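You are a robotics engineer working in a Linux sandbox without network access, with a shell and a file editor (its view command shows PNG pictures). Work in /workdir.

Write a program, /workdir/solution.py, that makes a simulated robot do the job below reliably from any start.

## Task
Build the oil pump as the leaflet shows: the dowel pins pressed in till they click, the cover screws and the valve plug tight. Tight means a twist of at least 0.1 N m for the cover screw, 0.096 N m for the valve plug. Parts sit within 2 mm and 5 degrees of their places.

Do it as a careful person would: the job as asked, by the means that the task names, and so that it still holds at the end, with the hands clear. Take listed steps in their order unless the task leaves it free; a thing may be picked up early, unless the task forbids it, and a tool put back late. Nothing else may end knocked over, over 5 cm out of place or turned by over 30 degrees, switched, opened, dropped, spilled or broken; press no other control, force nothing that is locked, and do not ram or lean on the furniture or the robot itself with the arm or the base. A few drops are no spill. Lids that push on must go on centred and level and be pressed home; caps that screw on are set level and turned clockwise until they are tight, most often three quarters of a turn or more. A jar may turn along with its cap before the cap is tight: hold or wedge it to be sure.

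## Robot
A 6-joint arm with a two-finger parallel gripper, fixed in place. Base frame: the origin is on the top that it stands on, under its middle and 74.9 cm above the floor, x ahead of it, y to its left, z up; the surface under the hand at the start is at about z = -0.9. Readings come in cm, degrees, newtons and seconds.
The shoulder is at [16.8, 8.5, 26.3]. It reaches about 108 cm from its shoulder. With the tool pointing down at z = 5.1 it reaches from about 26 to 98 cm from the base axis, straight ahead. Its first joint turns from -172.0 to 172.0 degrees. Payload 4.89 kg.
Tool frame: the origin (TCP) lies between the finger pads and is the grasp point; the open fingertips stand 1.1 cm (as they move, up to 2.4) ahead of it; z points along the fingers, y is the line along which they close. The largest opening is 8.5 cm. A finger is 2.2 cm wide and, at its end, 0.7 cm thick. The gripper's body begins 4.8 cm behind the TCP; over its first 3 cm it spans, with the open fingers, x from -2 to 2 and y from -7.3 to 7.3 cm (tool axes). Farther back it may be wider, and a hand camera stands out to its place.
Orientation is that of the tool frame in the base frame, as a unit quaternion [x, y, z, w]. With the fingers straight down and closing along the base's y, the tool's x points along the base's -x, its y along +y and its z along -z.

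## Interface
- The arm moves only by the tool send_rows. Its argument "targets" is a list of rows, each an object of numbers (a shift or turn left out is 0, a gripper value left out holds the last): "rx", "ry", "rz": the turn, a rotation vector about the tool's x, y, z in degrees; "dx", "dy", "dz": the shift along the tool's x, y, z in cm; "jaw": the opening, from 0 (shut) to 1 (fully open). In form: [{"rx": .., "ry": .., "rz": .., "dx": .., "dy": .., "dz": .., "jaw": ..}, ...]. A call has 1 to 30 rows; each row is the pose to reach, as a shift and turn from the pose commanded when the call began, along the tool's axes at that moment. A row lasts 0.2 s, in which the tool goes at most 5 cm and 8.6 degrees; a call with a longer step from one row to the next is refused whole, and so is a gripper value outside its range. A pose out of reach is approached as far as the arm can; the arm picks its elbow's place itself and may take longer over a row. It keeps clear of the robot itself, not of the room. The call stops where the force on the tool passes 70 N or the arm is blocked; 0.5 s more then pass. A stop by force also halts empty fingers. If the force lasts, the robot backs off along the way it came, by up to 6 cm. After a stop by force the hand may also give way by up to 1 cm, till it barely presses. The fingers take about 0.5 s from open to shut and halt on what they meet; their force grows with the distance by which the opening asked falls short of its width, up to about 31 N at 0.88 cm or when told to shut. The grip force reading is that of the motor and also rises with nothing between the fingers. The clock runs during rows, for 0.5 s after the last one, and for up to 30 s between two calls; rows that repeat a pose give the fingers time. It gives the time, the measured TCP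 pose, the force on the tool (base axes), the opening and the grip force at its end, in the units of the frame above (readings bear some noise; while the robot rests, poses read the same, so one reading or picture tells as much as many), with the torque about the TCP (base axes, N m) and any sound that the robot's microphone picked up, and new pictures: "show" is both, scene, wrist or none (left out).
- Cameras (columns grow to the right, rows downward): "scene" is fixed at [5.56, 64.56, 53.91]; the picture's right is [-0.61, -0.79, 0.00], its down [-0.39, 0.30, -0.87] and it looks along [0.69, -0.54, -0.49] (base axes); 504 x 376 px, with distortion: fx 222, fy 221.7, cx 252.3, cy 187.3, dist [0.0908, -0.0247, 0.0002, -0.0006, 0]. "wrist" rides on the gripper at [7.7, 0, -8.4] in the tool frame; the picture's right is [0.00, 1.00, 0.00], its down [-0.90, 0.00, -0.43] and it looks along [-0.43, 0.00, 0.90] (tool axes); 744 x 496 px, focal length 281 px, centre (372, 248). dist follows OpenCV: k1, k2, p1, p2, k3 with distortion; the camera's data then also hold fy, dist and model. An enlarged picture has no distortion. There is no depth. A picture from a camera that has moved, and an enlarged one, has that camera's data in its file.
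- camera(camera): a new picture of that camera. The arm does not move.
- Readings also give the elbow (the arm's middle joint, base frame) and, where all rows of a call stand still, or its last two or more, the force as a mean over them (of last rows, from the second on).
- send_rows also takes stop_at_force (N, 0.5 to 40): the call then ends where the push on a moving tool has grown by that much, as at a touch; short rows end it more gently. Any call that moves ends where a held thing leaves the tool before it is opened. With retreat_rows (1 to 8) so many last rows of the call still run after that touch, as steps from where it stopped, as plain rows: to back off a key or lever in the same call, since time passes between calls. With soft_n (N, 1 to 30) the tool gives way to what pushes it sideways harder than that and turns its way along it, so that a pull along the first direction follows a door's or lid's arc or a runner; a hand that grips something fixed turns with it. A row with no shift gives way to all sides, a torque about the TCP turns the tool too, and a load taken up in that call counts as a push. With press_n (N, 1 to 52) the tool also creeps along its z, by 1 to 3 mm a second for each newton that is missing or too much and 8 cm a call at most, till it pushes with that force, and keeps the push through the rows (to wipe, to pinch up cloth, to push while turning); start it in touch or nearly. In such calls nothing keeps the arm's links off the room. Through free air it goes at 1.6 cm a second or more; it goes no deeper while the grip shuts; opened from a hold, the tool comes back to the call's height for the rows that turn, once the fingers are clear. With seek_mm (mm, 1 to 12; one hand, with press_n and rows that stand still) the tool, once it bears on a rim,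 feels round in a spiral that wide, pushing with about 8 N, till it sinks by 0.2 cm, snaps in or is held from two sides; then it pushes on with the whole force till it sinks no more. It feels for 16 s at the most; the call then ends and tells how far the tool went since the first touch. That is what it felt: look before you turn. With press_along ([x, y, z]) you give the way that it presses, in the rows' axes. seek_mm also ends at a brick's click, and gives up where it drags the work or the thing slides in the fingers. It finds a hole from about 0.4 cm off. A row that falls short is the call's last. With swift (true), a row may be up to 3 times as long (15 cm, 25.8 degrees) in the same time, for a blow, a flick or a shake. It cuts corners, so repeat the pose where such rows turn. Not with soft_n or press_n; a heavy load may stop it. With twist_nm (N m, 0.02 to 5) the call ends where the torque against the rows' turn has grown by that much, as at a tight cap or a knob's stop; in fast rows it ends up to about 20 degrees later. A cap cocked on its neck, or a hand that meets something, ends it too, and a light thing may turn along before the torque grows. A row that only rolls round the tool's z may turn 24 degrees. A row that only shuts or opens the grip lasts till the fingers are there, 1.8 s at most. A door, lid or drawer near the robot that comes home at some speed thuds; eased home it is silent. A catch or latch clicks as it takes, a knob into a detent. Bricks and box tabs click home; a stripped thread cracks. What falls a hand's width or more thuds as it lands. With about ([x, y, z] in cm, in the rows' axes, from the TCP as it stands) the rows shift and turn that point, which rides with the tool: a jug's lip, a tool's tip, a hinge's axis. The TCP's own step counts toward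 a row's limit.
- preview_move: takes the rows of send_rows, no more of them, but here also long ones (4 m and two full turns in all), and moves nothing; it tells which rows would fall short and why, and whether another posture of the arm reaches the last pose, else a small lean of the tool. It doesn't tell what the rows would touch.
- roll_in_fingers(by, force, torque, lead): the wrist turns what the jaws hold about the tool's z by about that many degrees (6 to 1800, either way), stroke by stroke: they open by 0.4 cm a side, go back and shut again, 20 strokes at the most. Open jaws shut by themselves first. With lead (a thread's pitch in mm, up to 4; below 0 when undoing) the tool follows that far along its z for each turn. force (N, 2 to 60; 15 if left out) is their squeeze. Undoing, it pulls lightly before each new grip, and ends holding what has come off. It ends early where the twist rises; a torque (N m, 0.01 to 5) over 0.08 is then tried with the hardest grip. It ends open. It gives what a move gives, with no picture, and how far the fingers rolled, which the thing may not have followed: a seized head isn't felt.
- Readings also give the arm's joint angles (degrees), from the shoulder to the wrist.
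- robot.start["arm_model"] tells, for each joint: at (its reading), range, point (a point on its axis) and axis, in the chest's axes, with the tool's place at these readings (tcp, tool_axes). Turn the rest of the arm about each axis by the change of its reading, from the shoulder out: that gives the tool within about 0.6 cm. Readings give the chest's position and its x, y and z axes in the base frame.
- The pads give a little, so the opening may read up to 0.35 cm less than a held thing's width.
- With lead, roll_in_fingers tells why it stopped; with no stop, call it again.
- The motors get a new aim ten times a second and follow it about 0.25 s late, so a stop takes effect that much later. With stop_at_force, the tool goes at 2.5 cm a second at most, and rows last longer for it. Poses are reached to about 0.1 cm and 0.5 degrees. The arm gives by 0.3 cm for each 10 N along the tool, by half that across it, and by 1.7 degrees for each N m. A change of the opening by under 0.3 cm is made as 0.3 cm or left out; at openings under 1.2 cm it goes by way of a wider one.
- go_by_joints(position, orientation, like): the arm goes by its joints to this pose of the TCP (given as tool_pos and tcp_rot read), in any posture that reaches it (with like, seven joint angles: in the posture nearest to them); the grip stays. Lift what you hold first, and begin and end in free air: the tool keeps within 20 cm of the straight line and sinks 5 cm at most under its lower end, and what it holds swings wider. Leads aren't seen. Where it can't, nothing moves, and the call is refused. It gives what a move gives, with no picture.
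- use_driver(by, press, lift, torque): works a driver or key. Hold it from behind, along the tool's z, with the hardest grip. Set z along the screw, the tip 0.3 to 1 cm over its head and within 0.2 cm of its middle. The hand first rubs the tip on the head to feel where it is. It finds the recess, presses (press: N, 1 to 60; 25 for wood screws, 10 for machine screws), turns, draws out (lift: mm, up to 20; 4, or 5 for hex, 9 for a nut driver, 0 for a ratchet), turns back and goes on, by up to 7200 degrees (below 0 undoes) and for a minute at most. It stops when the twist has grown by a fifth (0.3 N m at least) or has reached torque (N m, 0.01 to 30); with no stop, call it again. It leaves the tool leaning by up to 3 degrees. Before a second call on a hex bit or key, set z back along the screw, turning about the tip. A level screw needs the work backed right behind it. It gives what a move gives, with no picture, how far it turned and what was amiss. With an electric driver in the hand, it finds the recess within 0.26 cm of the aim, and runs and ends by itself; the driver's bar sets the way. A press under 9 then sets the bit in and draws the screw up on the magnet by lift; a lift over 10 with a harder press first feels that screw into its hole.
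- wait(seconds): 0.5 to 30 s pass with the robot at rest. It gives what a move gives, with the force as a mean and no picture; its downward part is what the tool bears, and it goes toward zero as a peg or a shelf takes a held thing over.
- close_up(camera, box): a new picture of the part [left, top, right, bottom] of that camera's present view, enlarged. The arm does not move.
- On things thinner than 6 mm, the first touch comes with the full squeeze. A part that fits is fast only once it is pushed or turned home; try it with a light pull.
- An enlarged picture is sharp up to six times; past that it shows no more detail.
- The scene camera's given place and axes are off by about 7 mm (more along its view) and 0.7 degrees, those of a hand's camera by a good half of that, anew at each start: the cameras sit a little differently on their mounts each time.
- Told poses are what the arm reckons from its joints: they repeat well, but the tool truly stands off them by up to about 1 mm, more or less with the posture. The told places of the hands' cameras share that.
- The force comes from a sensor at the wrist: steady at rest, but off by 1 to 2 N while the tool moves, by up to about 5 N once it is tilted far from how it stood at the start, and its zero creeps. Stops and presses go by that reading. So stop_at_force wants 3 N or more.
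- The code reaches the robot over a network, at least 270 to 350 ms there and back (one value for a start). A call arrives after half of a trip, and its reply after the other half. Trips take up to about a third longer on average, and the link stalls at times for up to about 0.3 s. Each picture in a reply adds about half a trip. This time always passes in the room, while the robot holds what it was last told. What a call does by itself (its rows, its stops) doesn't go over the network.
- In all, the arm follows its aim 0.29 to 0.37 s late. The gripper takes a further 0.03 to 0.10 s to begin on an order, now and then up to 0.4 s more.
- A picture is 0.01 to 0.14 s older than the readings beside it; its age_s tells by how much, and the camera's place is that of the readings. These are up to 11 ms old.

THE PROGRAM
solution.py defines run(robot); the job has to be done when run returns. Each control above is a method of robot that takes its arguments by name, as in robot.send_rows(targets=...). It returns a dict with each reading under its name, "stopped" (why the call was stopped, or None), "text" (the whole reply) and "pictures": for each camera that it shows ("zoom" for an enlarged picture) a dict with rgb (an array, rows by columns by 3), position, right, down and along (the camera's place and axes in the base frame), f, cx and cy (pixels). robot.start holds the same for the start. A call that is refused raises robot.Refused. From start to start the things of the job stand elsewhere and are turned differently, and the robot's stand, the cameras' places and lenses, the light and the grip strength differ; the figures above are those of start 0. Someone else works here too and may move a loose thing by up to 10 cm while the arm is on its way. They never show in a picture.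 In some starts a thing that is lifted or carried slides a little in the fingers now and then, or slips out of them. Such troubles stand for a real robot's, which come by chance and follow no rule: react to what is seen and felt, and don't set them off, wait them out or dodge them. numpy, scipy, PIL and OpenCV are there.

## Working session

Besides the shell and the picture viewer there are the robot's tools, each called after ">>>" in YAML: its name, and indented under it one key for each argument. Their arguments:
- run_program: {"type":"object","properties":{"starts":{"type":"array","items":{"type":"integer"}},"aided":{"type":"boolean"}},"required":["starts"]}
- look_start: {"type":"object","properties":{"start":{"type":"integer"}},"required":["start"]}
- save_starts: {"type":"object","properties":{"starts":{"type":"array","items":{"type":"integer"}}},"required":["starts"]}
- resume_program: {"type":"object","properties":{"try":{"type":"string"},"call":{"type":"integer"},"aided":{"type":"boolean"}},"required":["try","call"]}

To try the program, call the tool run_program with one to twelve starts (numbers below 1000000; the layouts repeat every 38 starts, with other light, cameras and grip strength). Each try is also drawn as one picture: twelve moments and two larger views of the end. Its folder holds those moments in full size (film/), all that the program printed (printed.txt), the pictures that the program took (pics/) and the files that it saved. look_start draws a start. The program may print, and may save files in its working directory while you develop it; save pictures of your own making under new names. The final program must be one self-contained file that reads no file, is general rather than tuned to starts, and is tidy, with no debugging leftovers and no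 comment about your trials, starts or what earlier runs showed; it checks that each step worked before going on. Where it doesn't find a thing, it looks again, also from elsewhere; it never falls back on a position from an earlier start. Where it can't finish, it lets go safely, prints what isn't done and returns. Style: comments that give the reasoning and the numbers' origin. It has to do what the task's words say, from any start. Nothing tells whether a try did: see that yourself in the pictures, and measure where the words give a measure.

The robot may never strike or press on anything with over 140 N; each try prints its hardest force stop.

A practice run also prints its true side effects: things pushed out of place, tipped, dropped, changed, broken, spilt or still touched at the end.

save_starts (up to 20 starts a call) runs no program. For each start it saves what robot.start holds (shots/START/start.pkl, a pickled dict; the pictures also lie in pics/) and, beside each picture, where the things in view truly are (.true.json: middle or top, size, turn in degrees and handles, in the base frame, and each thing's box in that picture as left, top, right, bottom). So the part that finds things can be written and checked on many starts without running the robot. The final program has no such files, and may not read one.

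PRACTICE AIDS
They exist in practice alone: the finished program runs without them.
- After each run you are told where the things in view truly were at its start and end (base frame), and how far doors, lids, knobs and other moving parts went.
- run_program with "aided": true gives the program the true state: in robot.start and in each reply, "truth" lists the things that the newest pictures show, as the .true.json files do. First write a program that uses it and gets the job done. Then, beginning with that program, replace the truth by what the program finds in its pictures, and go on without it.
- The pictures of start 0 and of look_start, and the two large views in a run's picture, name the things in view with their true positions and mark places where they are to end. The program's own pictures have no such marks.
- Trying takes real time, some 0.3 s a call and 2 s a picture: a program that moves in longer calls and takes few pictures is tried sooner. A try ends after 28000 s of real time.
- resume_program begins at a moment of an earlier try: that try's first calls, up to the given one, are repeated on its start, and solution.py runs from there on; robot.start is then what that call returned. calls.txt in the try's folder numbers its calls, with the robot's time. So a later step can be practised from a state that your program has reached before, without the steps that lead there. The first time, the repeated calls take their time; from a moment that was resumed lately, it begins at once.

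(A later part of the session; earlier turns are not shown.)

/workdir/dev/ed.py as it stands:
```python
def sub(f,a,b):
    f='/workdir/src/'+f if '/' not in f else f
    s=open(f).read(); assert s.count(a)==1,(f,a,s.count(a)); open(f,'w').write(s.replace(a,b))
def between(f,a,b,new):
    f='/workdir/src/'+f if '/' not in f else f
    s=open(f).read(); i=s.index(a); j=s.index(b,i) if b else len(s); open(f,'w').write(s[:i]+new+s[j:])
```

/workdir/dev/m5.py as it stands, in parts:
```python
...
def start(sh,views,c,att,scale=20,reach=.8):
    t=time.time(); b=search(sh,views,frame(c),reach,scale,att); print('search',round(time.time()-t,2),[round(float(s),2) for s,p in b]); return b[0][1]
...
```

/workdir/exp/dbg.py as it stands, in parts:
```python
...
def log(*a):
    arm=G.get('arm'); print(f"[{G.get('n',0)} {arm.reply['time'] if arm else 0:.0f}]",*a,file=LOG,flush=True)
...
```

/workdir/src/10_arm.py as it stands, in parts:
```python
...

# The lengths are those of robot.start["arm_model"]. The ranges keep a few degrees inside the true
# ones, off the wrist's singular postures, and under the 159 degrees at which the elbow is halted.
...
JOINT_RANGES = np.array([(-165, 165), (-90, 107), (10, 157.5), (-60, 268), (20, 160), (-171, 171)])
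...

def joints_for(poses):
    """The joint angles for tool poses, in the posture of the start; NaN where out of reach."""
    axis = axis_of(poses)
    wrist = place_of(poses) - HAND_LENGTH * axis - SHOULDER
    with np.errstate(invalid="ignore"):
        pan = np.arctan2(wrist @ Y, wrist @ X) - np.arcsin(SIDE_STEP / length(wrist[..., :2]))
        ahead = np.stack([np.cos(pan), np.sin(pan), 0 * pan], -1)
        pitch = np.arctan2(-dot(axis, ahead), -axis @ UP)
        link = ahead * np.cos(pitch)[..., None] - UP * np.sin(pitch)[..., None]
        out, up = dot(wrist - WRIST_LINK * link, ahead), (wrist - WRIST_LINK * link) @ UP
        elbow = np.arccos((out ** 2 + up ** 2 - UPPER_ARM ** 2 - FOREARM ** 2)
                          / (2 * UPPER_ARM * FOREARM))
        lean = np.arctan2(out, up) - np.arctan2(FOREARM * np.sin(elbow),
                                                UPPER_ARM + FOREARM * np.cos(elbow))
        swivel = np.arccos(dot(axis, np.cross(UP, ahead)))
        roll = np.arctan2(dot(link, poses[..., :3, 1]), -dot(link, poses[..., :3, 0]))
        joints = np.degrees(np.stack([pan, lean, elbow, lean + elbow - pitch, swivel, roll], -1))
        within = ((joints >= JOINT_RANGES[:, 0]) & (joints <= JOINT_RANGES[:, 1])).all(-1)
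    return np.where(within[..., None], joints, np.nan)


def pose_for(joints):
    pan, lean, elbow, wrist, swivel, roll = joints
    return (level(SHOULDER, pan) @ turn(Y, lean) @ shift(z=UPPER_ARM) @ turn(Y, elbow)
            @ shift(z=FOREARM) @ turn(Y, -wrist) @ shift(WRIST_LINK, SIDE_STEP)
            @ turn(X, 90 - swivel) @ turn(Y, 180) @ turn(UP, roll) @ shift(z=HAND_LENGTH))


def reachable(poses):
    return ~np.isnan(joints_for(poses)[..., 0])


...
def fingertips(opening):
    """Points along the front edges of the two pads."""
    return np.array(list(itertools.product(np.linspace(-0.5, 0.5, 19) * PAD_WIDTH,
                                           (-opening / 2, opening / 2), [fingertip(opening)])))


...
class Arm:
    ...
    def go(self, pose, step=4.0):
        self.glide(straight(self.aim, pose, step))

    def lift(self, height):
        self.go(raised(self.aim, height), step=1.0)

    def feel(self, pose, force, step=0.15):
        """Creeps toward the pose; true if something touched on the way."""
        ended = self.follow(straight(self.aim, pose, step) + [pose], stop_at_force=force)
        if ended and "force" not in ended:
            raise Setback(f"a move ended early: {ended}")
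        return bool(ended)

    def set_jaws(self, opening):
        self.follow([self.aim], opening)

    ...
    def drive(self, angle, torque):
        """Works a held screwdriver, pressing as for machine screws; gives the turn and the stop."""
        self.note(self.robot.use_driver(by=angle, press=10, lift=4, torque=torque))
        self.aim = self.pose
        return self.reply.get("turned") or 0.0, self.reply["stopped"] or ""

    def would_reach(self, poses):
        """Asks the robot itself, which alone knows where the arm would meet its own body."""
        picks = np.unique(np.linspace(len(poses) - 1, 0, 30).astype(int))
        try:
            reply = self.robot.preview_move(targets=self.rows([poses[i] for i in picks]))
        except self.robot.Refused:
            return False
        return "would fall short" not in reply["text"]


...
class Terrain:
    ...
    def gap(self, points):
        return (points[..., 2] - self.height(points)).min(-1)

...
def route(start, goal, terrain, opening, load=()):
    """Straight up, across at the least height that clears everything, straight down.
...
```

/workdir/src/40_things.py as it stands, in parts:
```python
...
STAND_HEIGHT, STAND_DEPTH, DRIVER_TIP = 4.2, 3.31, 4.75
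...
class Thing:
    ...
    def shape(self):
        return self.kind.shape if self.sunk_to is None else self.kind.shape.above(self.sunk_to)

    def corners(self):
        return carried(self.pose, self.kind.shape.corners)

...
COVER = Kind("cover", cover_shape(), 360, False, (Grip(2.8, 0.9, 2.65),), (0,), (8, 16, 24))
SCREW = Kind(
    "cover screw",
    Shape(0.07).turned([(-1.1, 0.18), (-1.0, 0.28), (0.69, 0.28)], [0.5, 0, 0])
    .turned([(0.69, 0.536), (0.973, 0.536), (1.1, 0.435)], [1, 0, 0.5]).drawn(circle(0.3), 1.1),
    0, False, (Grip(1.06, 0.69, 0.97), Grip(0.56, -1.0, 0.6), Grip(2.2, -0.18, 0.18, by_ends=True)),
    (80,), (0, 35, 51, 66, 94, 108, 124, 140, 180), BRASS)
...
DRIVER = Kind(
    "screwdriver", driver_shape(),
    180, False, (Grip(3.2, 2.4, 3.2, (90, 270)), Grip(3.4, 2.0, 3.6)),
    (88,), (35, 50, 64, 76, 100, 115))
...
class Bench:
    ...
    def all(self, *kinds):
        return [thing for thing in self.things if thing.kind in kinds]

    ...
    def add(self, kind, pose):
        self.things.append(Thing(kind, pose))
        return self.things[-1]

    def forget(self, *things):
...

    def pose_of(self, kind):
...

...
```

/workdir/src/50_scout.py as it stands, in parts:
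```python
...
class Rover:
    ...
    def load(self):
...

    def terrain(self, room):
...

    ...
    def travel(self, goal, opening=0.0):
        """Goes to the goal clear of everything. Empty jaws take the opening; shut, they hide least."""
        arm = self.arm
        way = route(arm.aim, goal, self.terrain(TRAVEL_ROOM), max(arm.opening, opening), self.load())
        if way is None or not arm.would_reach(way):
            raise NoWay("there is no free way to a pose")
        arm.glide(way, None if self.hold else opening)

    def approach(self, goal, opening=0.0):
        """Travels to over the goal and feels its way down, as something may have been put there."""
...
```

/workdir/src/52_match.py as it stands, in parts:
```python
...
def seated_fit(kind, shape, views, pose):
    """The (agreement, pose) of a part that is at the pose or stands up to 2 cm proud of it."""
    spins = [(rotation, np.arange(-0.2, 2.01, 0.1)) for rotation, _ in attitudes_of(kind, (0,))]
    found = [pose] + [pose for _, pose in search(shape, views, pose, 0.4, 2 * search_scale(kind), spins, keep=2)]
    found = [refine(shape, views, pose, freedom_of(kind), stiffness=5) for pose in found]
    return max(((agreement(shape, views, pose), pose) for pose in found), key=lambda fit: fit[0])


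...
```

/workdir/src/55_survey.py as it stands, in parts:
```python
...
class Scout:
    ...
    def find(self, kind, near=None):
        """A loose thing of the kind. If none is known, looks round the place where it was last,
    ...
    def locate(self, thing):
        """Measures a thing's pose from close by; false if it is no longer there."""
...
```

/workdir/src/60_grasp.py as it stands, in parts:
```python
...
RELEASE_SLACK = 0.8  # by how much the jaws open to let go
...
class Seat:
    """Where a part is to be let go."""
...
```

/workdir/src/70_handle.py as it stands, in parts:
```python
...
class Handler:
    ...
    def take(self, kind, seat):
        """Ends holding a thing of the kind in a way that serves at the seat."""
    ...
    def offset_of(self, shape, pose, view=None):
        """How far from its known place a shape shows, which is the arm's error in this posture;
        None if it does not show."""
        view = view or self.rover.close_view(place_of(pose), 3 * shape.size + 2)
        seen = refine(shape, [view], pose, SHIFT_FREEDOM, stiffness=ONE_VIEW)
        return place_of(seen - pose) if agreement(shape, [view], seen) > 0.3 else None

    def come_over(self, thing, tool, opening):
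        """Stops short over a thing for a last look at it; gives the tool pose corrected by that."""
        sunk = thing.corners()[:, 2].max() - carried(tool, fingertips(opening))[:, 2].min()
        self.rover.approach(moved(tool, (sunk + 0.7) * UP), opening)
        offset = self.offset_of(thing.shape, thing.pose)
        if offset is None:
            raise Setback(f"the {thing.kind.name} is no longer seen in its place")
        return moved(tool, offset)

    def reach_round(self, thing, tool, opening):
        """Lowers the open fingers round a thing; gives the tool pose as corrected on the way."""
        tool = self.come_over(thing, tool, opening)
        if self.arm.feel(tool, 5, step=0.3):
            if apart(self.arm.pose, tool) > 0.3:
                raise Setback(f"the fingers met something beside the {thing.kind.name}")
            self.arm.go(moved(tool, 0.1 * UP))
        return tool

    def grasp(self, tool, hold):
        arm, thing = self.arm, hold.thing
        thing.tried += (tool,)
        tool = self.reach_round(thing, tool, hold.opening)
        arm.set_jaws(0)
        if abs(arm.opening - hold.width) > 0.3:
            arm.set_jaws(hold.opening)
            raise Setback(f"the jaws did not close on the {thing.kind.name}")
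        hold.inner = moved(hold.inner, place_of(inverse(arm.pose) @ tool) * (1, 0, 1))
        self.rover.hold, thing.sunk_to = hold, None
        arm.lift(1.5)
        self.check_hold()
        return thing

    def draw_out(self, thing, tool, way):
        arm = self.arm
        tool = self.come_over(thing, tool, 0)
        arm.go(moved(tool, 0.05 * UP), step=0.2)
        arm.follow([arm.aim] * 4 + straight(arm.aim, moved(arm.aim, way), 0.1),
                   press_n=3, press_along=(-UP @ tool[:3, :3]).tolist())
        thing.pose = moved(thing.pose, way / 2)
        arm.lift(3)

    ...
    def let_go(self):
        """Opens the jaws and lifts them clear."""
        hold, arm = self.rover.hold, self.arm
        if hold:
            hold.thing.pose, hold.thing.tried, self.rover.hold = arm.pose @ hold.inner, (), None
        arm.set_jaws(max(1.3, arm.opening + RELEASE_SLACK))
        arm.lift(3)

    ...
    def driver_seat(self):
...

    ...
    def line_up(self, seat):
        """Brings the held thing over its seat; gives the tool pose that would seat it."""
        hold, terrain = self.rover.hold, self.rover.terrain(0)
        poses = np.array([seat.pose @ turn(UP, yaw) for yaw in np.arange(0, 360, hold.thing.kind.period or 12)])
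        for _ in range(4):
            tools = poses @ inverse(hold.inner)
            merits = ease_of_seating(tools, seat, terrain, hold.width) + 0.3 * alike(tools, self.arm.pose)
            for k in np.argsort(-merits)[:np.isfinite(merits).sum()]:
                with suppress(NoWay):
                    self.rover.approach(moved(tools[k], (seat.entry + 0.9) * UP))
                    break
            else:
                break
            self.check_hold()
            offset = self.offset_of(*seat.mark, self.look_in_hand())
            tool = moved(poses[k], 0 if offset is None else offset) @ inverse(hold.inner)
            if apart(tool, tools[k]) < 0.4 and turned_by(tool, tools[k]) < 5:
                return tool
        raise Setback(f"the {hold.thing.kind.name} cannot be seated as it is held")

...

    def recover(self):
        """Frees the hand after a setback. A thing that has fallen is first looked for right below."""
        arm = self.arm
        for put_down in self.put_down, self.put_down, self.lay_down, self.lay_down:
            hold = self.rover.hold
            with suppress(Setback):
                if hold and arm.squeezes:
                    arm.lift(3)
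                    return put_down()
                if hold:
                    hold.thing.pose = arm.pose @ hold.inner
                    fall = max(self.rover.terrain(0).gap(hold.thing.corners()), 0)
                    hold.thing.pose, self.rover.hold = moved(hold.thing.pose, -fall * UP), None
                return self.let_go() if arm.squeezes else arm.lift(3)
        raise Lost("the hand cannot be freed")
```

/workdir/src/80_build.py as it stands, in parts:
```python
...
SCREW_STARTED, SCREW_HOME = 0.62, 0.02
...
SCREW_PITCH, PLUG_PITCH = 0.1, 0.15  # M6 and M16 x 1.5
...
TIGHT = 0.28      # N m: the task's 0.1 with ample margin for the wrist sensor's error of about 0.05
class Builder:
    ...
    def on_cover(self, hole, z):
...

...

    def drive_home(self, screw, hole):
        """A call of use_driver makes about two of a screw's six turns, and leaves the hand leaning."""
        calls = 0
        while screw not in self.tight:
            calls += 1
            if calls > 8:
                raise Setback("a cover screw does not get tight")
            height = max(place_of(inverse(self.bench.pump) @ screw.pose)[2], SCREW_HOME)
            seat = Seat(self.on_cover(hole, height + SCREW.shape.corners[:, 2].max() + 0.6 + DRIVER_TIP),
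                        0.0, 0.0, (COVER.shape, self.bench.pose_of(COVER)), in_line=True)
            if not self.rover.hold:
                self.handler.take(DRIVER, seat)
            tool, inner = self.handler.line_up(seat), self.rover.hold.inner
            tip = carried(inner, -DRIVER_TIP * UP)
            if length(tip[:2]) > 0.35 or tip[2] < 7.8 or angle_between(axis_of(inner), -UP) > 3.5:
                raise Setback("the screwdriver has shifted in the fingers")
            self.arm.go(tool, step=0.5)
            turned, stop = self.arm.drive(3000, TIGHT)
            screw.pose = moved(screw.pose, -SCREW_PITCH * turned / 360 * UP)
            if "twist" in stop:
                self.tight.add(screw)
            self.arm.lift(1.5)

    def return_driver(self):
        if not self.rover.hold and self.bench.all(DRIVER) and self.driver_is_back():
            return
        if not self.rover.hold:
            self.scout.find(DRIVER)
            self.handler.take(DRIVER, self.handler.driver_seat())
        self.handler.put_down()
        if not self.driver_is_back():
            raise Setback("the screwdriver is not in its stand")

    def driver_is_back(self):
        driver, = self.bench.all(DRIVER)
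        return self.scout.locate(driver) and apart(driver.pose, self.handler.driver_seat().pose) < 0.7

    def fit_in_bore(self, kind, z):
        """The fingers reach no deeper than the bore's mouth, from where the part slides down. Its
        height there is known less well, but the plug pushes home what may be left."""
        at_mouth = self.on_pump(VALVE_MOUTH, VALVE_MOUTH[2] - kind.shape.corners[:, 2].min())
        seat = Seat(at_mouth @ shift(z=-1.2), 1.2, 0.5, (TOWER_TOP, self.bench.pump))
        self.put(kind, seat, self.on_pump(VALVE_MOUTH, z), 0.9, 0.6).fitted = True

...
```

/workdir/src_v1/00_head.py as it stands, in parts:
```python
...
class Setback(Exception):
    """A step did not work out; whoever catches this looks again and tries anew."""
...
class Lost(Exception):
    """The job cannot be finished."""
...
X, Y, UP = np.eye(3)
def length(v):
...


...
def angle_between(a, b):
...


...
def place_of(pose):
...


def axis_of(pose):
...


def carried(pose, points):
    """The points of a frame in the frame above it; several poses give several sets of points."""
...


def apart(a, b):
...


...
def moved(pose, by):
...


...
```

```bash
cd /workdir && python3 - <<'E'
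exec(open('dev/ed.py').read())
import pickle
print([j['range'] for j in pickle.load(open('shots/0/start.pkl','rb'))['arm_model']['joints']])
sub('src/52_match.py','np.arange(-0.2, 2.01, 0.1)','np.arange(-0.6, 2.01, 0.1)')
f='src/70_handle.py'
between(f,'    def come_over(','    def grasp(','''    def reach_round(self, thing, tool, opening):
        """Lowers the open fingers round a thing, and gives the tool pose as corrected by a last look
        from just above it. If that look fails again and again, something merely hides the thing."""
        thing.tried += (tool,)
        sunk = thing.corners()[:, 2].max() - carried(tool, fingertips(opening))[:, 2].min()
        self.rover.approach(moved(tool, (sunk + 0.7) * UP), opening)
        offset = self.offset_of(thing.shape, thing.pose)
        if not offset.any() and len(thing.tried) < 3:
            raise Setback(f"the {thing.kind.name} is no longer seen in its place")
        tool = moved(tool, offset)
        if self.arm.feel(tool, 5, step=0.3):
            if apart(self.arm.pose, tool) > 0.3:
                raise Setback(f"the fingers met something beside the {thing.kind.name}")
            self.arm.go(moved(tool, 0.1 * UP))
        return tool

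''')
sub(f,'''        thing.tried += (tool,)
        tool = self.reach_round''','''        tool = self.reach_round''')
sub(f,'''        None if it does not show."""''','''        exactly zero if it does not show."""''')
sub(f,'> 0.3 else None','> 0.3 else np.zeros(3)')
sub(f,'0 if offset is None else offset','offset')
sub(f,'''        tool = self.come_over(thing, tool, 0)
        arm.go(moved(tool, 0.05 * UP), step=0.2)
''','''        self.rover.approach(moved(tool, 5 * UP))
        arm.feel(moved(tool, self.offset_of(thing.shape, thing.pose) + 0.05 * UP), 4, step=0.3)
''')
between(f,'    def recover(',None,'''    def recover(self):
        """Frees the hand after a setback. A thing that has fallen is first looked for right below."""
        arm = self.arm
        for put_down in self.put_down, self.put_down, self.lay_down, self.lay_down:
            if self.rover.hold and arm.squeezes:
                with suppress(Setback):
                    arm.lift(3)
                    put_down()
        if hold := self.rover.hold:
            if arm.squeezes:
                raise Lost(f"the {hold.thing.kind.name} cannot be laid down")
            hold.thing.pose = arm.pose @ hold.inner
            fall = max(self.rover.terrain(0).gap(hold.thing.corners()), 0)
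            hold.thing.pose, self.rover.hold = moved(hold.thing.pose, -fall * UP), None
        with suppress(Setback):
            self.let_go()


''')
sub(f,'''        arm.set_jaws(max(1.3, arm.opening + RELEASE_SLACK))
        arm.lift(3)''','''        if arm.squeezes:
            arm.set_jaws(max(1.3, arm.opening + RELEASE_SLACK))
        arm.lift(3)''')
f='src/10_arm.py'
sub(f,'def joints_for(poses):','def joints_for(poses, ranges=JOINT_RANGES):')
sub(f,'((joints >= JOINT_RANGES[:, 0]) & (joints <= JOINT_RANGES[:, 1]))','((joints >= ranges[:, 0]) & (joints <= ranges[:, 1]))')
sub(f,'''    def would_reach(''','''    def ease_off(self):
        """Brings a joint that a stop or the screwdriver has left outside its range back into it."""
        joints = joints_for(self.aim, JOINT_RANGES + (-20, 20))
        if not reachable(self.aim) and np.isfinite(joints).all():
            self.go(pose_for(np.clip(joints, *(JOINT_RANGES + (0.5, -0.5)).T)))

    def would_reach(''')
sub('src/50_scout.py','''        arm = self.arm
        way = route(''','''        arm = self.arm
        arm.ease_off()
        way = route(''')
f='src/80_build.py'
between(f,'    def drive_home(','    def fit_in_bore(','''    def drive_home(self, screw, hole):
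        """A call of use_driver makes about two of a screw's six turns, and leaves the hand leaning.
        It also works the handle up between the pads; in its stand the screwdriver is taken anew."""
        for _ in range(14):
            if screw in self.tight:
                return
            head = max(place_of(screw.pose - self.bench.pump)[2], SCREW_HOME) + SCREW.shape.corners[:, 2].max()
            seat = Seat(self.on_cover(hole, head + 0.6 + DRIVER_TIP), 0.0, 0.0,
                        (COVER.shape, self.bench.pose_of(COVER)), in_line=True)
            if not self.rover.hold:
                self.handler.take(DRIVER, seat)
            tool, inner = self.handler.line_up(seat), self.rover.hold.inner
            tip = carried(inner, -DRIVER_TIP * UP)  # 9.3 cm ahead of the TCP when freshly taken
            if length(tip[:2]) > 0.35 or tip[2] < 7.8 or angle_between(axis_of(inner), -UP) > 3.5:
                self.handler.put_down()
                continue
            self.arm.go(tool, step=0.5)
            turned, stop = self.arm.drive(3000, TIGHT)
            screw.pose = moved(screw.pose, -SCREW_PITCH * turned / 360 * UP)
            if "twist" in stop:
                self.tight.add(screw)
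            self.arm.lift(1.5)
        raise Setback("a cover screw does not get tight")

    def return_driver(self):
        for _ in range(3):
            if self.rover.hold:
                self.handler.put_down()
            driver = self.scout.find(DRIVER)
            if not self.scout.locate(driver):
                self.bench.forget(driver)
            elif apart(driver.pose, self.handler.driver_seat().pose) < 0.7:
                return
            else:
                self.handler.take(DRIVER, self.handler.driver_seat())
        raise Setback("the screwdriver is not back in its stand")

''')
E
bash mk.sh dbg dbg2; cat > dev/sum.sh <<'E'
# compact digest of run logs
for d in "$@"; do echo "== $d"; grep -E "SETBACK|CRASH|Error|END|NOTHING|stroke|laid|press_on|False 0|still missing \['|thud|crack" $d/log.txt | cut -c1-150; done
E
```

```text
Traceback (most recent call last):
  File "<stdin>", line 3, in <module>
KeyError: 'joints'
```

>>> run_program:
  starts: [13,37,5,20]

```text
start 13: the program ran to its end; ended at 4585 s after 2738 calls; force stops 0; side effects: none; picture: runs/035_start13/film.png
truly, at the start (base frame, cm): outer rotor middle [72.9, -20.6, 3.3], turned -157.0 degrees; inner rotor middle [59.7, -32.7, 2.1], turned -87.0 degrees; pump cover middle [74.6, -37.9, 0.7], turned 156.0 degrees; relief plunger middle [43.6, -23.7, 1.1], turned -16.0 degrees; relief spring middle [35.3, -20.2, -0.1], turned -94.0 degrees; dowel pin middle [50.7, -11.0, -0.3], turned -82.0 degrees; cover screw middle [39.6, -3.3, -0.3], turned -103.0 degrees; cover screw middle [46.1, -33.3, -0.3], turned -35.0 degrees; cover screw middle [36.0, -24.6, 0.1], turned 169.0 degrees; valve plug middle [21.7, -33.3, 0.3], turned -42.0 degrees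; stubby screwdriver middle [34.4, -40.2, 4.9], turned -92.0 degrees; screwdriver stand middle [34.5, -39.8, 1.4], turned 173.0 degrees; leaflet middle [37.3, -58.2, 12.5], turned 174.0 degrees; screw block middle [23.4, -19.2, 0.1], turned 176.0 degrees
truly, at the end (base frame, cm): pump cover middle [48.6, -22.5, 6.7], turned 176.0 degrees; relief plunger middle [43.6, -23.3, 1.1], turned -16.0 degrees; relief spring middle [35.3, -20.2, -0.1], turned -94.0 degrees; dowel pin middle [45.2, -23.1, 5.5], turned -123.0 degrees; dowel pin middle [51.8, -23.5, 5.4], turned 92.0 degrees; cover screw middle [51.8, -19.8, 5.3], turned -102.0 degrees; cover screw middle [45.6, -19.4, 5.3], turned 55.0 degrees; cover screw middle [48.4, -25.6, 5.3], turned -145.0 degrees; valve plug middle [21.7, -33.3, 0.3], turned -42.0 degrees; stubby screwdriver middle [34.5, -39.5, 4.9], turned 65.0 degrees; screwdriver stand middle [34.3, -39.8, 1.4], turned 173.0 degrees; screw block middle [23.4, -19.2, 0.1], turned 176.0 degrees; rotor block middle [69.1, -20.8, 0.7], turned -177.0 degrees; leaflet middle [37.3, -58.2, 12.5], turned 174.0 degrees
tightening the cover screws: a move ended early: stopped in row 4: the held thing left the tool; the commanded pose is now the measured one
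tightening the cover screws: the screwdriver has shifted in the fingers
tightening the cover screws: the screwdriver has shifted in the fingers
the relief plunger: the relief plunger cannot be taken the right way round
the relief plunger: the relief plunger cannot be taken the right way round
the relief plunger: the relief plunger cannot be taken the right way round
the relief plunger: the relief plunger cannot be taken the right way round
the relief plunger: the relief plunger cannot be taken the right way round
the relief plunger: the relief plunger cannot be taken the right way round
the relief plunger: the relief plunger cannot be taken the right way round
the relief plunger: the relief plunger cannot be taken the right way round
the relief plunger: the relief plunger cannot be taken the right way round
the relief plunger: the relief plunger cannot be taken the right way round
Stopped, as the relief plunger did not work out. Not done: the relief plunger, the relief spring, the valve plug.

start 37: the program ran to its end; ended at 1404 s after 888 calls; force stops 0; side effects: none; picture: runs/035_start37/film.png
truly, at the start (base frame, cm): outer rotor middle [44.6, -77.7, 3.6], turned 106.0 degrees; inner rotor middle [55.0, -54.9, 0.8], turned -52.0 degrees; pump cover middle [26.8, -60.6, 1.0], turned 99.0 degrees; relief spring middle [30.9, -26.5, 0.6], turned 176.0 degrees; dowel pin middle [43.5, -46.4, 0.8], turned 26.0 degrees; cover screw middle [55.7, -22.8, 0.0], turned 11.0 degrees; cover screw middle [38.6, -48.6, 0.4], turned 130.0 degrees; cover screw middle [67.1, -25.5, 0.0], turned 103.0 degrees; valve plug middle [36.5, -24.3, 0.6], turned -44.0 degrees; stubby screwdriver middle [30.3, -35.6, 5.2], turned -175.0 degrees;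 screwdriver stand middle [30.7, -35.5, 1.7], turned 90.0 degrees; leaflet middle [7.3, -63.4, 12.8], turned 80.0 degrees; screw block middle [46.2, -28.0, 0.4], turned 91.0 degrees
truly, at the end (base frame, cm): outer rotor middle [45.5, -53.3, 4.3], turned 90.0 degrees; inner rotor middle [45.5, -53.0, 4.2], turned 91.0 degrees; pump cover middle [26.8, -60.6, 1.0], turned 99.0 degrees; relief spring middle [30.9, -26.5, 0.6], turned 176.0 degrees; dowel pin middle [41.7, -46.6, 0.7], turned 19.0 degrees; dowel pin middle [49.2, -14.2, 0.0], turned 46.0 degrees; cover screw middle [55.7, -22.8, 0.0], turned 11.0 degrees; cover screw middle [38.6, -48.6, 0.4], turned 130.0 degrees; cover screw middle [67.1, -25.5, 0.0], turned 103.0 degrees; valve plug middle [36.5, -24.3, 0.6], turned -44.0 degrees; stubby screwdriver middle [30.3, -35.6, 5.2], turned -175.0 degrees; screwdriver stand middle [30.7, -35.5, 1.7], turned 90.0 degrees; screw block middle [46.2, -28.0, 0.4], turned 91.0 degrees; rotor block middle [44.9, -73.9, 1.0], turned 86.0 degrees; leaflet middle [7.3, -63.4, 12.8], turned 80.0 degrees
dowel pin 1: the dowel pin cannot be taken the right way round
dowel pin 1: the dowel pin cannot be taken the right way round
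dowel pin 1: the dowel pin is no longer seen in its place
dowel pin 1: the dowel pin is no longer seen in its place
dowel pin 1: the dowel pin is no longer seen in its place
dowel pin 1: the dowel pin is no longer seen in its place
dowel pin 1: the dowel pin is no longer seen in its place
dowel pin 1: the dowel pin is no longer seen in its place
dowel pin 1: the dowel pin is no longer seen in its place
dowel pin 1: the dowel pin is no longer seen in its place
Stopped, as dowel pin 1 did not work out. Not done: dowel pin 1, dowel pin 2, the cover, setting cover screw 1, setting cover screw 2, setting cover screw 3, tightening the cover screws, the relief plunger, the relief spring, the valve plug.

start 5: the program ran to its end; ended at 2241 s after 1138 calls; force stops 0; side effects: none; picture: runs/035_start5/film.png
truly, at the start (base frame, cm): outer rotor middle [81.7, -28.4, 3.2], turned 124.0 degrees; inner rotor middle [59.6, -6.0, 1.1], turned -154.0 degrees; pump cover middle [54.8, -28.1, 0.5], turned 34.0 degrees; relief plunger middle [61.5, 1.3, -0.2], turned -139.0 degrees; relief spring middle [40.1, -0.1, 0.1], turned -167.0 degrees; dowel pin middle [70.6, 0.5, -0.5], turned 0.0 degrees; cover screw middle [54.1, -14.4, -0.5], turned 158.0 degrees; valve plug middle [52.2, 25.0, 0.1], turned 89.0 degrees; leaflet middle [35.6, -33.1, 12.4], turned 131.0 degrees; stubby screwdriver middle [44.8, -9.3, 4.7], turned -139.0 degrees; screwdriver stand middle [45.1, -9.1, 1.2], turned 126.0 degrees
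truly, at the end (base frame, cm): pump cover middle [67.3, -11.5, 6.5], turned 129.0 degrees; dowel pin middle [68.7, -14.5, 5.3], turned -25.0 degrees; dowel pin middle [64.6, -9.5, 5.3], turned 85.0 degrees; cover screw middle [67.5, -7.3, 5.1], turned 12.0 degrees; cover screw middle [71.5, -12.1, 5.1], turned -126.0 degrees; cover screw middle [64.9, -13.4, 5.1], turned -77.0 degrees; valve plug middle [62.7, -4.8, 6.2], turned 69.0 degrees; stubby screwdriver middle [44.7, -9.3, 4.7], turned -140.0 degrees; screw block middle [52.6, 9.2, -0.1], turned 129.0 degrees; rotor block middle [80.8, -24.7, 0.5], turned 104.0 degrees; screwdriver stand middle [45.0, -9.0, 1.2], turned 126.0 degrees
the inner rotor: the inner rotor sits oddly in the fingers
the valve plug: there is no free way to a pose
The pump is built.

start 20: the program ran to its end; ended at 5206 s after 3108 calls; force stops 0; side effects: none; picture: runs/035_start20/film.png
truly, at the start (base frame, cm): outer rotor middle [83.9, -23.8, 4.0], turned 148.0 degrees; inner rotor middle [67.3, -37.8, 2.8], turned 104.0 degrees; pump cover middle [63.5, -26.0, 1.4], turned -127.0 degrees; relief plunger middle [63.4, -2.6, 0.6], turned 141.0 degrees; relief spring middle [59.5, 5.8, 1.0], turned 10.0 degrees; dowel pin middle [74.2, -9.3, 0.3], turned -105.0 degrees; dowel pin middle [57.7, 13.1, 0.3], turned 151.0 degrees; cover screw middle [62.7, 16.4, 0.3], turned 105.0 degrees; cover screw middle [33.8, 17.3, 0.3], turned -27.0 degrees; cover screw middle [51.5, -30.6, 0.3], turned 152.0 degrees; valve plug middle [60.2, -0.4, 1.0], turned 128.0 degrees; stubby screwdriver middle [42.2, -14.6, 5.5], turned -122.0 degrees; screwdriver stand middle [42.4, -14.2, 2.0], turned 143.0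 degrees; screw block middle [43.0, 5.7, 0.8], turned 138.0 degrees
truly, at the end (base frame, cm): pump cover middle [60.8, -12.4, 7.4], turned 138.0 degrees; relief spring middle [55.3, -6.5, 4.8], turned 10.0 degrees; dowel pin middle [62.7, -15.2, 6.0], turned -54.0 degrees; dowel pin middle [57.8, -10.9, 6.1], turned 137.0 degrees; cover screw middle [60.4, -8.2, 5.9], turned 90.0 degrees; cover screw middle [65.0, -12.3, 5.9], turned -93.0 degrees; cover screw middle [58.7, -14.7, 5.9], turned -167.0 degrees; stubby screwdriver middle [42.1, -14.5, 5.5], turned -122.0 degrees; screwdriver stand middle [42.3, -14.2, 2.0], turned 143.0 degrees; screw block middle [43.0, 5.7, 0.8], turned 138.0 degrees; rotor block middle [81.6, -20.8, 1.4], turned 128.0 degrees
the relief plunger: the relief plunger cannot be seated as it is held
the valve plug: the valve plug is no longer seen in its place
the valve plug: the valve plug cannot be taken the right way round
the valve plug: the valve plug cannot be taken the right way round
the valve plug: the valve plug cannot be taken the right way round
the valve plug: the valve plug cannot be taken the right way round
the valve plug: the valve plug cannot be taken the right way round
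the valve plug: a move ended early: stopped in row 5: the held thing left the tool; the commanded pose is now the measured one
the valve plug: the valve plug cannot be taken the right way round
the valve plug: a move ended early: stopped in row 5: the held thing left the tool; the commanded pose is now the measured one
```

```bash
cd /workdir; for k in 5 13 20 37; do stat -c '%w %y' runs/035_start$k/log.txt | awk '{print substr($2,1,8),substr($5,1,8)}'; tail -1 runs/035_start$k/log.txt; done; sed -n '/STEP the relief plunger/,$p' runs/035_start13/log.txt | head -12 | cut -c1-150; echo; sed -n '/STEP dowel pin 1/,$p' runs/035_start37/log.txt | grep -v hover | head -16| cut -c1-150;  tail -7 runs/035_start37/log.txt | cut -c1-150; echo; sed -n '/STEP the valve plug/,$p' runs/035_start20/log.txt | head -26 | cut -c1-150; tail -12 runs/035_start20/log.txt | cut -c1-150
```

```text
00:27:42 00:55:36
[1138 2241] END cpu 103 MB 453
00:27:42 01:22:25
[2738 4585] END cpu 263 MB 457
00:27:42 01:27:29
[3108 5203] END cpu 272 MB 499
00:27:42 00:44:03
[888 1404] END cpu 106 MB 460
[1026 2006] STEP the relief plunger
[1035 2017]  locate relief plunger True 0.92 [ 4.88  2.25 -4.22] t0.5 h-108 y-176.5 moved 0.02
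[1037 2017]  stroke [ 5.4   4.   -1.11] t156.0 h-106 y-106.5 [0.34 1.15 0.  ]
[1041 2029]    hover [0.   0.   0.01] 0.91
[1053 2048]  locate relief plunger True 0.86 [ 4.75  2.05 -4.21] t0.7 h171 y-176.5 moved 0.84
[1054 2048]  stroke [ 5.35  4.06 -1.22] t156.0 h-106 y73.5 [0.17 0.58 0.  ]
[1058 2057]    hover [-0.03 -0.04 -0.01] 0.82
[1070 2074]  locate relief plunger True 0.90 [ 4.82  2.07 -4.19] t0.1 h-138 y-176.5 moved 0.27
[1071 2074]  stroke [ 5.41  4.08 -1.23] t156.0 h-106 y73.5 [0.17 0.58 0.  ]
[1075 2083]    hover [-0.01 -0.06 -0.01] 0.83
[1087 2100]  locate relief plunger True 0.88 [ 4.79  1.95 -4.23] t0.4 h150 y-176.5 moved 0.42
[1088 2100]  stroke [ 5.39  3.96 -1.24] t156.0 h-106 y73.5 [0.17 0.58 0.  ]

[289 413] STEP dowel pin 1
[298 425]  locate dowel pin True 0.71 [ 6.9   1.89 -4.82] t88.8 h25 y53.2 moved 0.01
[299 425]  stroke [ 7.17  3.36 -2.15] t164.0 h-101 y79.4 [0.11 0.59 0.  ]
[315 452]  locate dowel pin True 0.76 [ 6.89  1.97 -4.84] t90.0 h25 y3.8 moved 0.23
[316 452]  stroke [ 7.16  3.43 -2.18] t164.0 h-101 y79.4 [0.11 0.59 0.  ]
[332 479]  locate dowel pin True 0.73 [ 6.89  2.01 -4.8 ] t89.8 h-155 y125.6 moved 0.26
[333 479]  stroke [ 7.46  3.52 -2.2 ] t156.0 h-111 y69.4 [0.42 1.12 0.  ]
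[349 508]  locate dowel pin True 0.79 [ 6.9   2.   -4.82] t90.0 h24 y-142.6 moved 0.61
[350 508]  stroke [ 7.47  3.51 -2.2 ] t156.0 h-111 y69.4 [0.42 1.12 0.  ]
[366 536]  locate dowel pin True 0.75 [ 6.91  2.03 -4.82] t88.5 h-158 y-163.4 moved 0.57
[367 536]  stroke [ 7.47  3.52 -2.2 ] t156.0 h-111 y69.4 [0.42 1.12 0.  ]
[383 565]  locate dowel pin True 0.77 [ 6.92  2.   -4.84] t89.8 h23 y102.7 moved 0.62
[384 565]  stroke [ 7.48  3.51 -2.2 ] t156.0 h-111 y69.4 [0.42 1.12 0.  ]
[400 594]  locate dowel pin True 0.76 [ 6.92  2.03 -4.85] t90.0 h-157 y114.3 moved 0.57
[401 594]  stroke [ 7.49  3.54 -2.21] t156.0 h-111 y69.4 [0.42 1.12 0.  ]
[417 622]  locate dowel pin True 0.79 [ 6.94  2.02 -4.83] t89.9 h-157 y-152.3 moved 0.60
[871 1377] SETBACK the dowel pin is no longer seen in its place
[872 1380] STEP dowel pin 1
[881 1390]  locate dowel pin True 0.75 [ 6.73  3.76 -4.82] t90.2 h18 y-162.1 moved 0.02
[882 1390]  stroke [ 6.97  4.42 -2.01] t180.0 h-21 y69.4 [0.21 0.56 0.  ]
[886 1400]    hover None 0.25
[886 1400] SETBACK the dowel pin is no longer seen in its place
[888 1404] END cpu 106 MB 460

[830 1706] STEP the valve plug
[839 1717]  locate valve plug True 0.75 [ 8.41 -7.87 -4.91] t92.9 h-89 y169.8 moved 0.02
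[842 1717]  grasp w2.06 open3.6 lean90 tilt3 cam0.0 tipmid [ 0.33  0.04 -0.  ]
[846 1726]    hover None 0.12
[846 1726] SETBACK the valve plug is no longer seen in its place
[847 1728] STEP the valve plug
[856 1739]  locate valve plug False 0.10 [ 8.41 -7.87 -4.91] t92.9 h-89 y169.8 moved 0.00
[871 1756] sort_out (16, 16) ['valve plug']
[880 1767]  examine [  2.9 -11.7  -4.9] [(0.74, 'valve plug')] [  2.92 -11.71  -4.92] t100.4 h4 y111.5
[880 1767]   still missing []
[889 1777]  locate valve plug True 0.71 [  2.93 -11.69  -4.87] t100.7 h4 y111.8 moved 0.05
[893 1777]  grasp w2.06 open3.6 lean90 tilt18 cam0.2 tipmid [ 0.45 -0.04 -0.  ]
[897 1786]    hover [-0.   -0.01  0.02] 0.82
[901 1792]    in hand [-0.02 -0.01  0.04] [1. 0. 1.] 0.79 2.07
[905 1805]    feel True [-0.01 -0.01  0.44] F[0.0, 0.8, 1.2] Tz0.04 o2.07 
[907 1808]  laid [ 17.01 -18.1   -4.93] t90.8 h11 y103.9
[916 1818]  locate valve plug True 0.75 [ 17.12 -18.06  -4.92] t92.7 h12 y111.5 moved 0.12
[921 1818]  grasp w2.06 open3.6 lean90 tilt15 cam0.3 tipmid [ 0.69 -0.   -0.  ]
[925 1828]    hover [ 0.05 -0.03  0.01] 0.83
[929 1835]    in hand [ 0.01 -0.    0.03] [ 0. -0.  1.] 0.81 2.07
[933 1847]    feel True [ 0.06 -0.03  0.47] F[0.4, 0.3, 1.5] Tz0.02 o2.07 
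[935 1850]  laid [ 16.94 -18.02  -4.9 ] t90.0 h11 y-77.5
[944 1860]  locate valve plug True 0.70 [ 17.11 -17.36  -4.89] t101.2 h10 y118.8 moved 0.69
[948 1860]  grasp w2.06 open3.6 lean90 tilt19 cam0.3 tipmid [ 0.45 -0.04 -0.  ]
[952 1870]    hover [-0.02 -0.01  0.06] 0.84
[956 1877]    in hand [-0.03 -0.02  0.06] [ 0. -0.  1.] 0.77 2.07
    merit, pose = best_fit(kind, views, spot, reach or kind.shape.size + 0.2, grounds, tilts, 0.25)
                  ~~~~~~~~^^^^^^^^^^^^^^^^^^^^^^^^^^^^^^^^^^^^^^^^^^^^^^^^^^^^^^^^^^^^^^^^^^^^^^^^^
  File "solution.py", line 1259, in best_fit
    found = search(kind.shape, views, shift(spot[0], spot[1], middle), reach, scale, attitudes, keep=4)
  File "solution.py", line 701, in search
    windows = sliding_window_view(response, window[::-1], (1, 2))
    raise ValueError(
        'window shape cannot be larger than input array shape')
ValueError: window shape cannot be larger than input array shape

[3108 5203] END cpu 272 MB 499
```

```bash
cd /workdir && python3 - <<'E'
exec(open('dev/ed.py').read())
sub('src/52_match.py','np.arange(-0.2, 2.01, 0.1)','np.arange(-0.6, 2.01, 0.1)')
f='src/70_handle.py'
between(f,'    def come_over(','    def grasp(','''    def reach_round(self, thing, tool, opening):
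        """Lowers the open fingers round a thing, and gives the tool pose as corrected by a last look
        from just above it. If that look fails again and again, something merely hides the thing."""
        thing.tried += (tool,)
        sunk = thing.corners()[:, 2].max() - carried(tool, fingertips(opening))[:, 2].min()
        self.rover.approach(moved(tool, (sunk + 0.7) * UP), opening)
        offset = self.offset_of(thing.shape, thing.pose)
        if not offset.any() and len(thing.tried) < 3:
            raise Setback(f"the {thing.kind.name} is no longer seen in its place")
        tool = moved(tool, offset)
        if self.arm.feel(tool, 5, step=0.3):
            if apart(self.arm.pose, tool) > 0.3:
                raise Setback(f"the fingers met something beside the {thing.kind.name}")
            self.arm.go(moved(tool, 0.1 * UP))
        return tool

''')
sub(f,'''        thing.tried += (tool,)
        tool = self.reach_round''','''        tool = self.reach_round''')
sub(f,'''        None if it does not show."""''','''        exactly zero if it does not show."""''')
sub(f,'> 0.3 else None','> 0.3 else np.zeros(3)')
sub(f,'0 if offset is None else offset','offset')
sub(f,'''        tool = self.come_over(thing, tool, 0)
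        arm.go(moved(tool, 0.05 * UP), step=0.2)
''','''        self.rover.approach(moved(tool, 5 * UP))
        arm.feel(moved(tool, self.offset_of(thing.shape, thing.pose) + 0.05 * UP), 4, step=0.3)
''')
between(f,'    def recover(',None,'''    def recover(self):
        """Frees the hand after a setback. A thing that has fallen is first looked for right below."""
        arm = self.arm
        for put_down in self.put_down, self.put_down, self.lay_down, self.lay_down:
            if self.rover.hold and arm.squeezes:
                with suppress(Setback):
                    arm.lift(3)
                    put_down()
        if hold := self.rover.hold:
            if arm.squeezes:
                raise Lost(f"the {hold.thing.kind.name} cannot be laid down")
            hold.thing.pose = arm.pose @ hold.inner
            fall = max(self.rover.terrain(0).gap(hold.thing.corners()), 0)
            hold.thing.pose, self.rover.hold = moved(hold.thing.pose, -fall * UP), None
        with suppress(Setback):
            self.let_go()


''')
sub(f,'''        arm.set_jaws(max(1.3, arm.opening + RELEASE_SLACK))
        arm.lift(3)''','''        if arm.squeezes:
            arm.set_jaws(max(1.3, arm.opening + RELEASE_SLACK))
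        arm.lift(3)''')
f='src/10_arm.py'
sub(f,'def joints_for(poses):','def joints_for(poses, ranges=JOINT_RANGES):')
sub(f,'((joints >= JOINT_RANGES[:, 0]) & (joints <= JOINT_RANGES[:, 1]))','((joints >= ranges[:, 0]) & (joints <= ranges[:, 1]))')
sub(f,'''    def would_reach(''','''    def ease_off(self):
        """Brings a joint that a stop or the screwdriver has left outside its range back into it."""
        joints = joints_for(self.aim, JOINT_RANGES + (-20, 20))
        if not reachable(self.aim) and np.isfinite(joints).all():
            self.go(pose_for(np.clip(joints, *(JOINT_RANGES + (0.5, -0.5)).T)))

    def would_reach(''')
sub('src/50_scout.py','''        arm = self.arm
        way = route(''','''        arm = self.arm
        arm.ease_off()
        way = route(''')
f='src/80_build.py'
between(f,'    def drive_home(','    def fit_in_bore(','''    def drive_home(self, screw, hole):
        """A call of use_driver makes about two of a screw's six turns, and leaves the hand leaning.
        It also works the handle up between the pads; in its stand the screwdriver is taken anew."""
        for _ in range(14):
            if screw in self.tight:
                return
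            head = max(place_of(screw.pose - self.bench.pump)[2], SCREW_HOME) + SCREW.shape.corners[:, 2].max()
            seat = Seat(self.on_cover(hole, head + 0.6 + DRIVER_TIP), 0.0, 0.0,
                        (COVER.shape, self.bench.pose_of(COVER)), in_line=True)
            if not self.rover.hold:
                self.handler.take(DRIVER, seat)
            tool, inner = self.handler.line_up(seat), self.rover.hold.inner
            tip = carried(inner, -DRIVER_TIP * UP)  # 9.3 cm ahead of the TCP when freshly taken
            if length(tip[:2]) > 0.35 or tip[2] < 7.8 or angle_between(axis_of(inner), -UP) > 3.5:
                self.handler.put_down()
                continue
            self.arm.go(tool, step=0.5)
            turned, stop = self.arm.drive(3000, TIGHT)
            screw.pose = moved(screw.pose, -SCREW_PITCH * turned / 360 * UP)
            if "twist" in stop:
                self.tight.add(screw)
            self.arm.lift(1.5)
        raise Setback("a cover screw does not get tight")

    def return_driver(self):
        for _ in range(3):
            if self.rover.hold:
                self.handler.put_down()
            driver = self.scout.find(DRIVER)
            if not self.scout.locate(driver):
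                self.bench.forget(driver)
            elif apart(driver.pose, self.handler.driver_seat().pose) < 0.7:
                return
            else:
                self.handler.take(DRIVER, self.handler.driver_seat())
        raise Setback("the screwdriver is not back in its stand")

''')
print('edited')
E
bash mk.sh dbg dbg2; sed -n '/STEP the inner rotor/,/STEP dowel pin 1/p' runs/035_start5/log.txt | cut -c1-130;  sed -n '/STEP the valve plug/,$p' runs/035_start5/log.txt | cut -c1-130; sed -n '/STEP the relief plunger/,/STEP the relief spring/p' runs/035_start20/log.txt | cut -c1-130
```

```text
edited
[245 327] STEP the inner rotor
[254 336]  locate inner rotor True 0.65 [ 9.01  3.16 -4.01] t90.2 h167 y-92.4 moved 0.03
[256 336]  grasp w1.2 open2.7 lean62 tilt28 cam-0.5 tipmid [ 0.58 -0.    2.58]
[260 347]    hover [-0.05  0.06  0.01] 0.64
[267 361]    in hand [ 0.02 -0.03  0.  ] [ 0. -0. -1.] 0.40 1.19
[267 361] SETBACK the inner rotor sits oddly in the fingers
[269 363]    in hand [ 0.01 -0.    0.02] [ 1. -0. -0.] 0.38 1.19
[273 376]    feel True [-0.05  0.02  0.58] F[0.7, 3.2, -1.0] Tz0.4 o1.19 
[275 379]  laid [ 28.6  -17.82  -3.13] t0.1 h-176 y5.5
[275 379] STEP the inner rotor
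[284 389]  locate inner rotor True 0.68 [ 28.58 -17.81  -3.21] t0.2 h85 y-83.9 moved 0.08
[286 389]  grasp w1.2 open2.7 lean0 tilt0 cam0.0 tipmid [0.   0.   1.38]
[290 399]    hover [ 0.02  0.03 -0.02] 0.70
[297 411]    in hand [ 0.05  0.02 -0.07] [-0. -0. -0.] 0.58 1.19
[297 411]    mark [0.   0.02 0.  ] 0.68
[300 422]    feel False [0.01 0.03 0.05] F[0.6, 0.1, 2.8] Tz0.01 o1.19 
[311 434]  seated inner rotor 0.66 [ 0.35  0.02 -1.23] t0.4 h-154 y-0.8
[311 434] STEP dowel pin 1
[1032 2031] STEP the valve plug
[1041 2043]  locate valve plug True 0.82 [ 37.82 -10.72  -4.94] t0.3 h-71 y-100.7 moved 0.02
[1044 2043]  grasp w1.9 open3.4 lean0 tilt0 cam-0.0 tipmid [ 0.   -0.    0.25]
[1048 2052]    hover [-0.01 -0.01 -0.01] 0.89
[1055 2063]    in hand [ 0.03 -0.02  0.02] [-0.  1. -0.] 0.81 1.89
[1055 2063]    mark [-0.02  0.05 -0.02] 0.83
[1057 2068]    feel True [0.   0.01 0.02] F[-0.8, 0.5, 1.0] Tz-0.01 o1.89 
[1068 2080]  seated valve plug 0.83 [ 8.1  -0.03  1.55] t0.4 h153 y59.4
[1069 2080] SETBACK there is no free way to a pose
[1070 2083] STEP the valve plug
[1079 2093]  seated valve plug 0.85 [ 8.1  -0.01  1.54] t0.4 h58 y60.2
[1083 2101]    hover [ 0.02 -0.04 -0.03] 0.91
[1086 2112]    roll 120  [8.07 0.02 3.99] t17 F[-1.0, 0.4, 0.7] Tz0.01 o1.89 
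[1090 2126]    roll 120  [8.09 0.01 3.91] t17 F[-1.8, 3.4, 1.4] Tz0.02 o1.89 
[1094 2139]    roll 120  [ 8.1  -0.    3.87]  F[-2.6, 3.5, 1.0] Tz0.0 o1.89 
[1098 2153]    roll 120  [8.13 0.04 3.83] t17 F[-2.4, 3.6, 1.1] Tz0.01 o1.89 
[1102 2164]    roll 120  [ 8.12 -0.    3.77]  F[-2.5, 3.5, 0.9] Tz0.02 o1.89 
[1106 2177]    roll 120  [8.13 0.01 3.78] t17 F[-2.3, 3.7, 1.2] Tz0.02 o1.89 
[1110 2190]    roll 120  [8.14 0.02 3.72] t17 F[-1.7, 3.0, 1.3] Tz0.03 o1.89 
[1114 2202]    roll 120  [8.12 0.02 3.65] t17 F[-2.1, 3.4, 0.8] Tz0.01 o1.89 
[1118 2212]    roll 120 stopped in row 23: the torque grew by th [8.14 0.03 3.59] t17 F[-1.0, 1.1, 1.2] Tz-0.11 o1.89 
[1119 2214]    roll 2.5  [8.14 0.02 3.59] t17 F[-1.0, 0.3, 0.8] Tz0.1 o1.89 
[1120 2215]    roll 2.5  [8.14 0.02 3.59] t17 F[-0.6, 0.5, 0.9] Tz0.13 o1.89 
[1121 2217]    roll 2.5  [8.14 0.02 3.59] t17 F[-0.7, 0.6, 0.8] Tz0.12 o1.89 
[1122 2219]    roll 2.5  [8.14 0.02 3.59] t17 F[-0.4, 0.6, 1.1] Tz0.15 o1.89 
[1123 2220]    roll 2.5  [8.14 0.02 3.59] t17 F[-0.5, 0.6, 1.1] Tz0.17 o1.89 
[1124 2222]    roll 2.5  [8.14 0.02 3.58] t17 F[-0.5, 0.7, 1.0] Tz0.17 o1.89 
[1125 2223]    roll 2.5  [8.14 0.   3.58] t17 F[-0.7, 0.3, 1.1] Tz0.31 o1.92 
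[1137 2238]  seated valve plug 0.80 [ 8.11 -0.02  1.1 ] t0.4 h-30 y-0.2
[1138 2241] END cpu 103 MB 453
[728 1563] STEP the relief plunger
[737 1573]  locate relief plunger True 0.79 [ 4.55 -8.32 -5.33] t89.6 h-87 y-99.9 moved 0.03
[739 1573]  grasp w1.4 open1.9 lean30 tilt60 cam0.9 tipmid [-0.51  0.    0.07]
[743 1583]    hover [0.02 0.04 0.09] 0.89
[746 1589] SETBACK the relief plunger cannot be seated as it is held
[748 1591]    in hand [-0.02 -0.02  0.02] [ 0.  0. -0.] 0.74 1.35
[752 1606]    feel True [ 0.04 -0.02  0.55] F[0.5, -0.7, 1.8] Tz0.07 o1.35 
[754 1609]  laid [ 23.09 -22.32  -4.97] t0.8 h3 y-48.1
[754 1609] STEP the relief plunger
[763 1618]  locate relief plunger True 0.84 [ 23.18 -22.39  -5.01] t0.4 h119 y-138.3 moved 0.11
[771 1618]  grasp w1.4 open2.9 lean0 tilt0 cam-0.0 tipmid [ 0.    0.   -0.05]
[775 1631]    hover [-0.02 -0.01  0.  ] 0.90
[782 1642]    in hand [ 0.06 -0.02 -0.02] [0. 1. 0.] 0.86 1.41
[782 1642]    mark [-0.01 -0.01  0.02] 0.78
[784 1648]    feel False [ 0.02 -0.01  0.28] F[0.2, 0.3, 0.8] Tz0.02 o1.41 
[795 1658]  seated relief plunger 0.96 [ 8.02 -0.02 -3.29] t0.8 h-45 y0.0
[795 1658] STEP the relief spring
```

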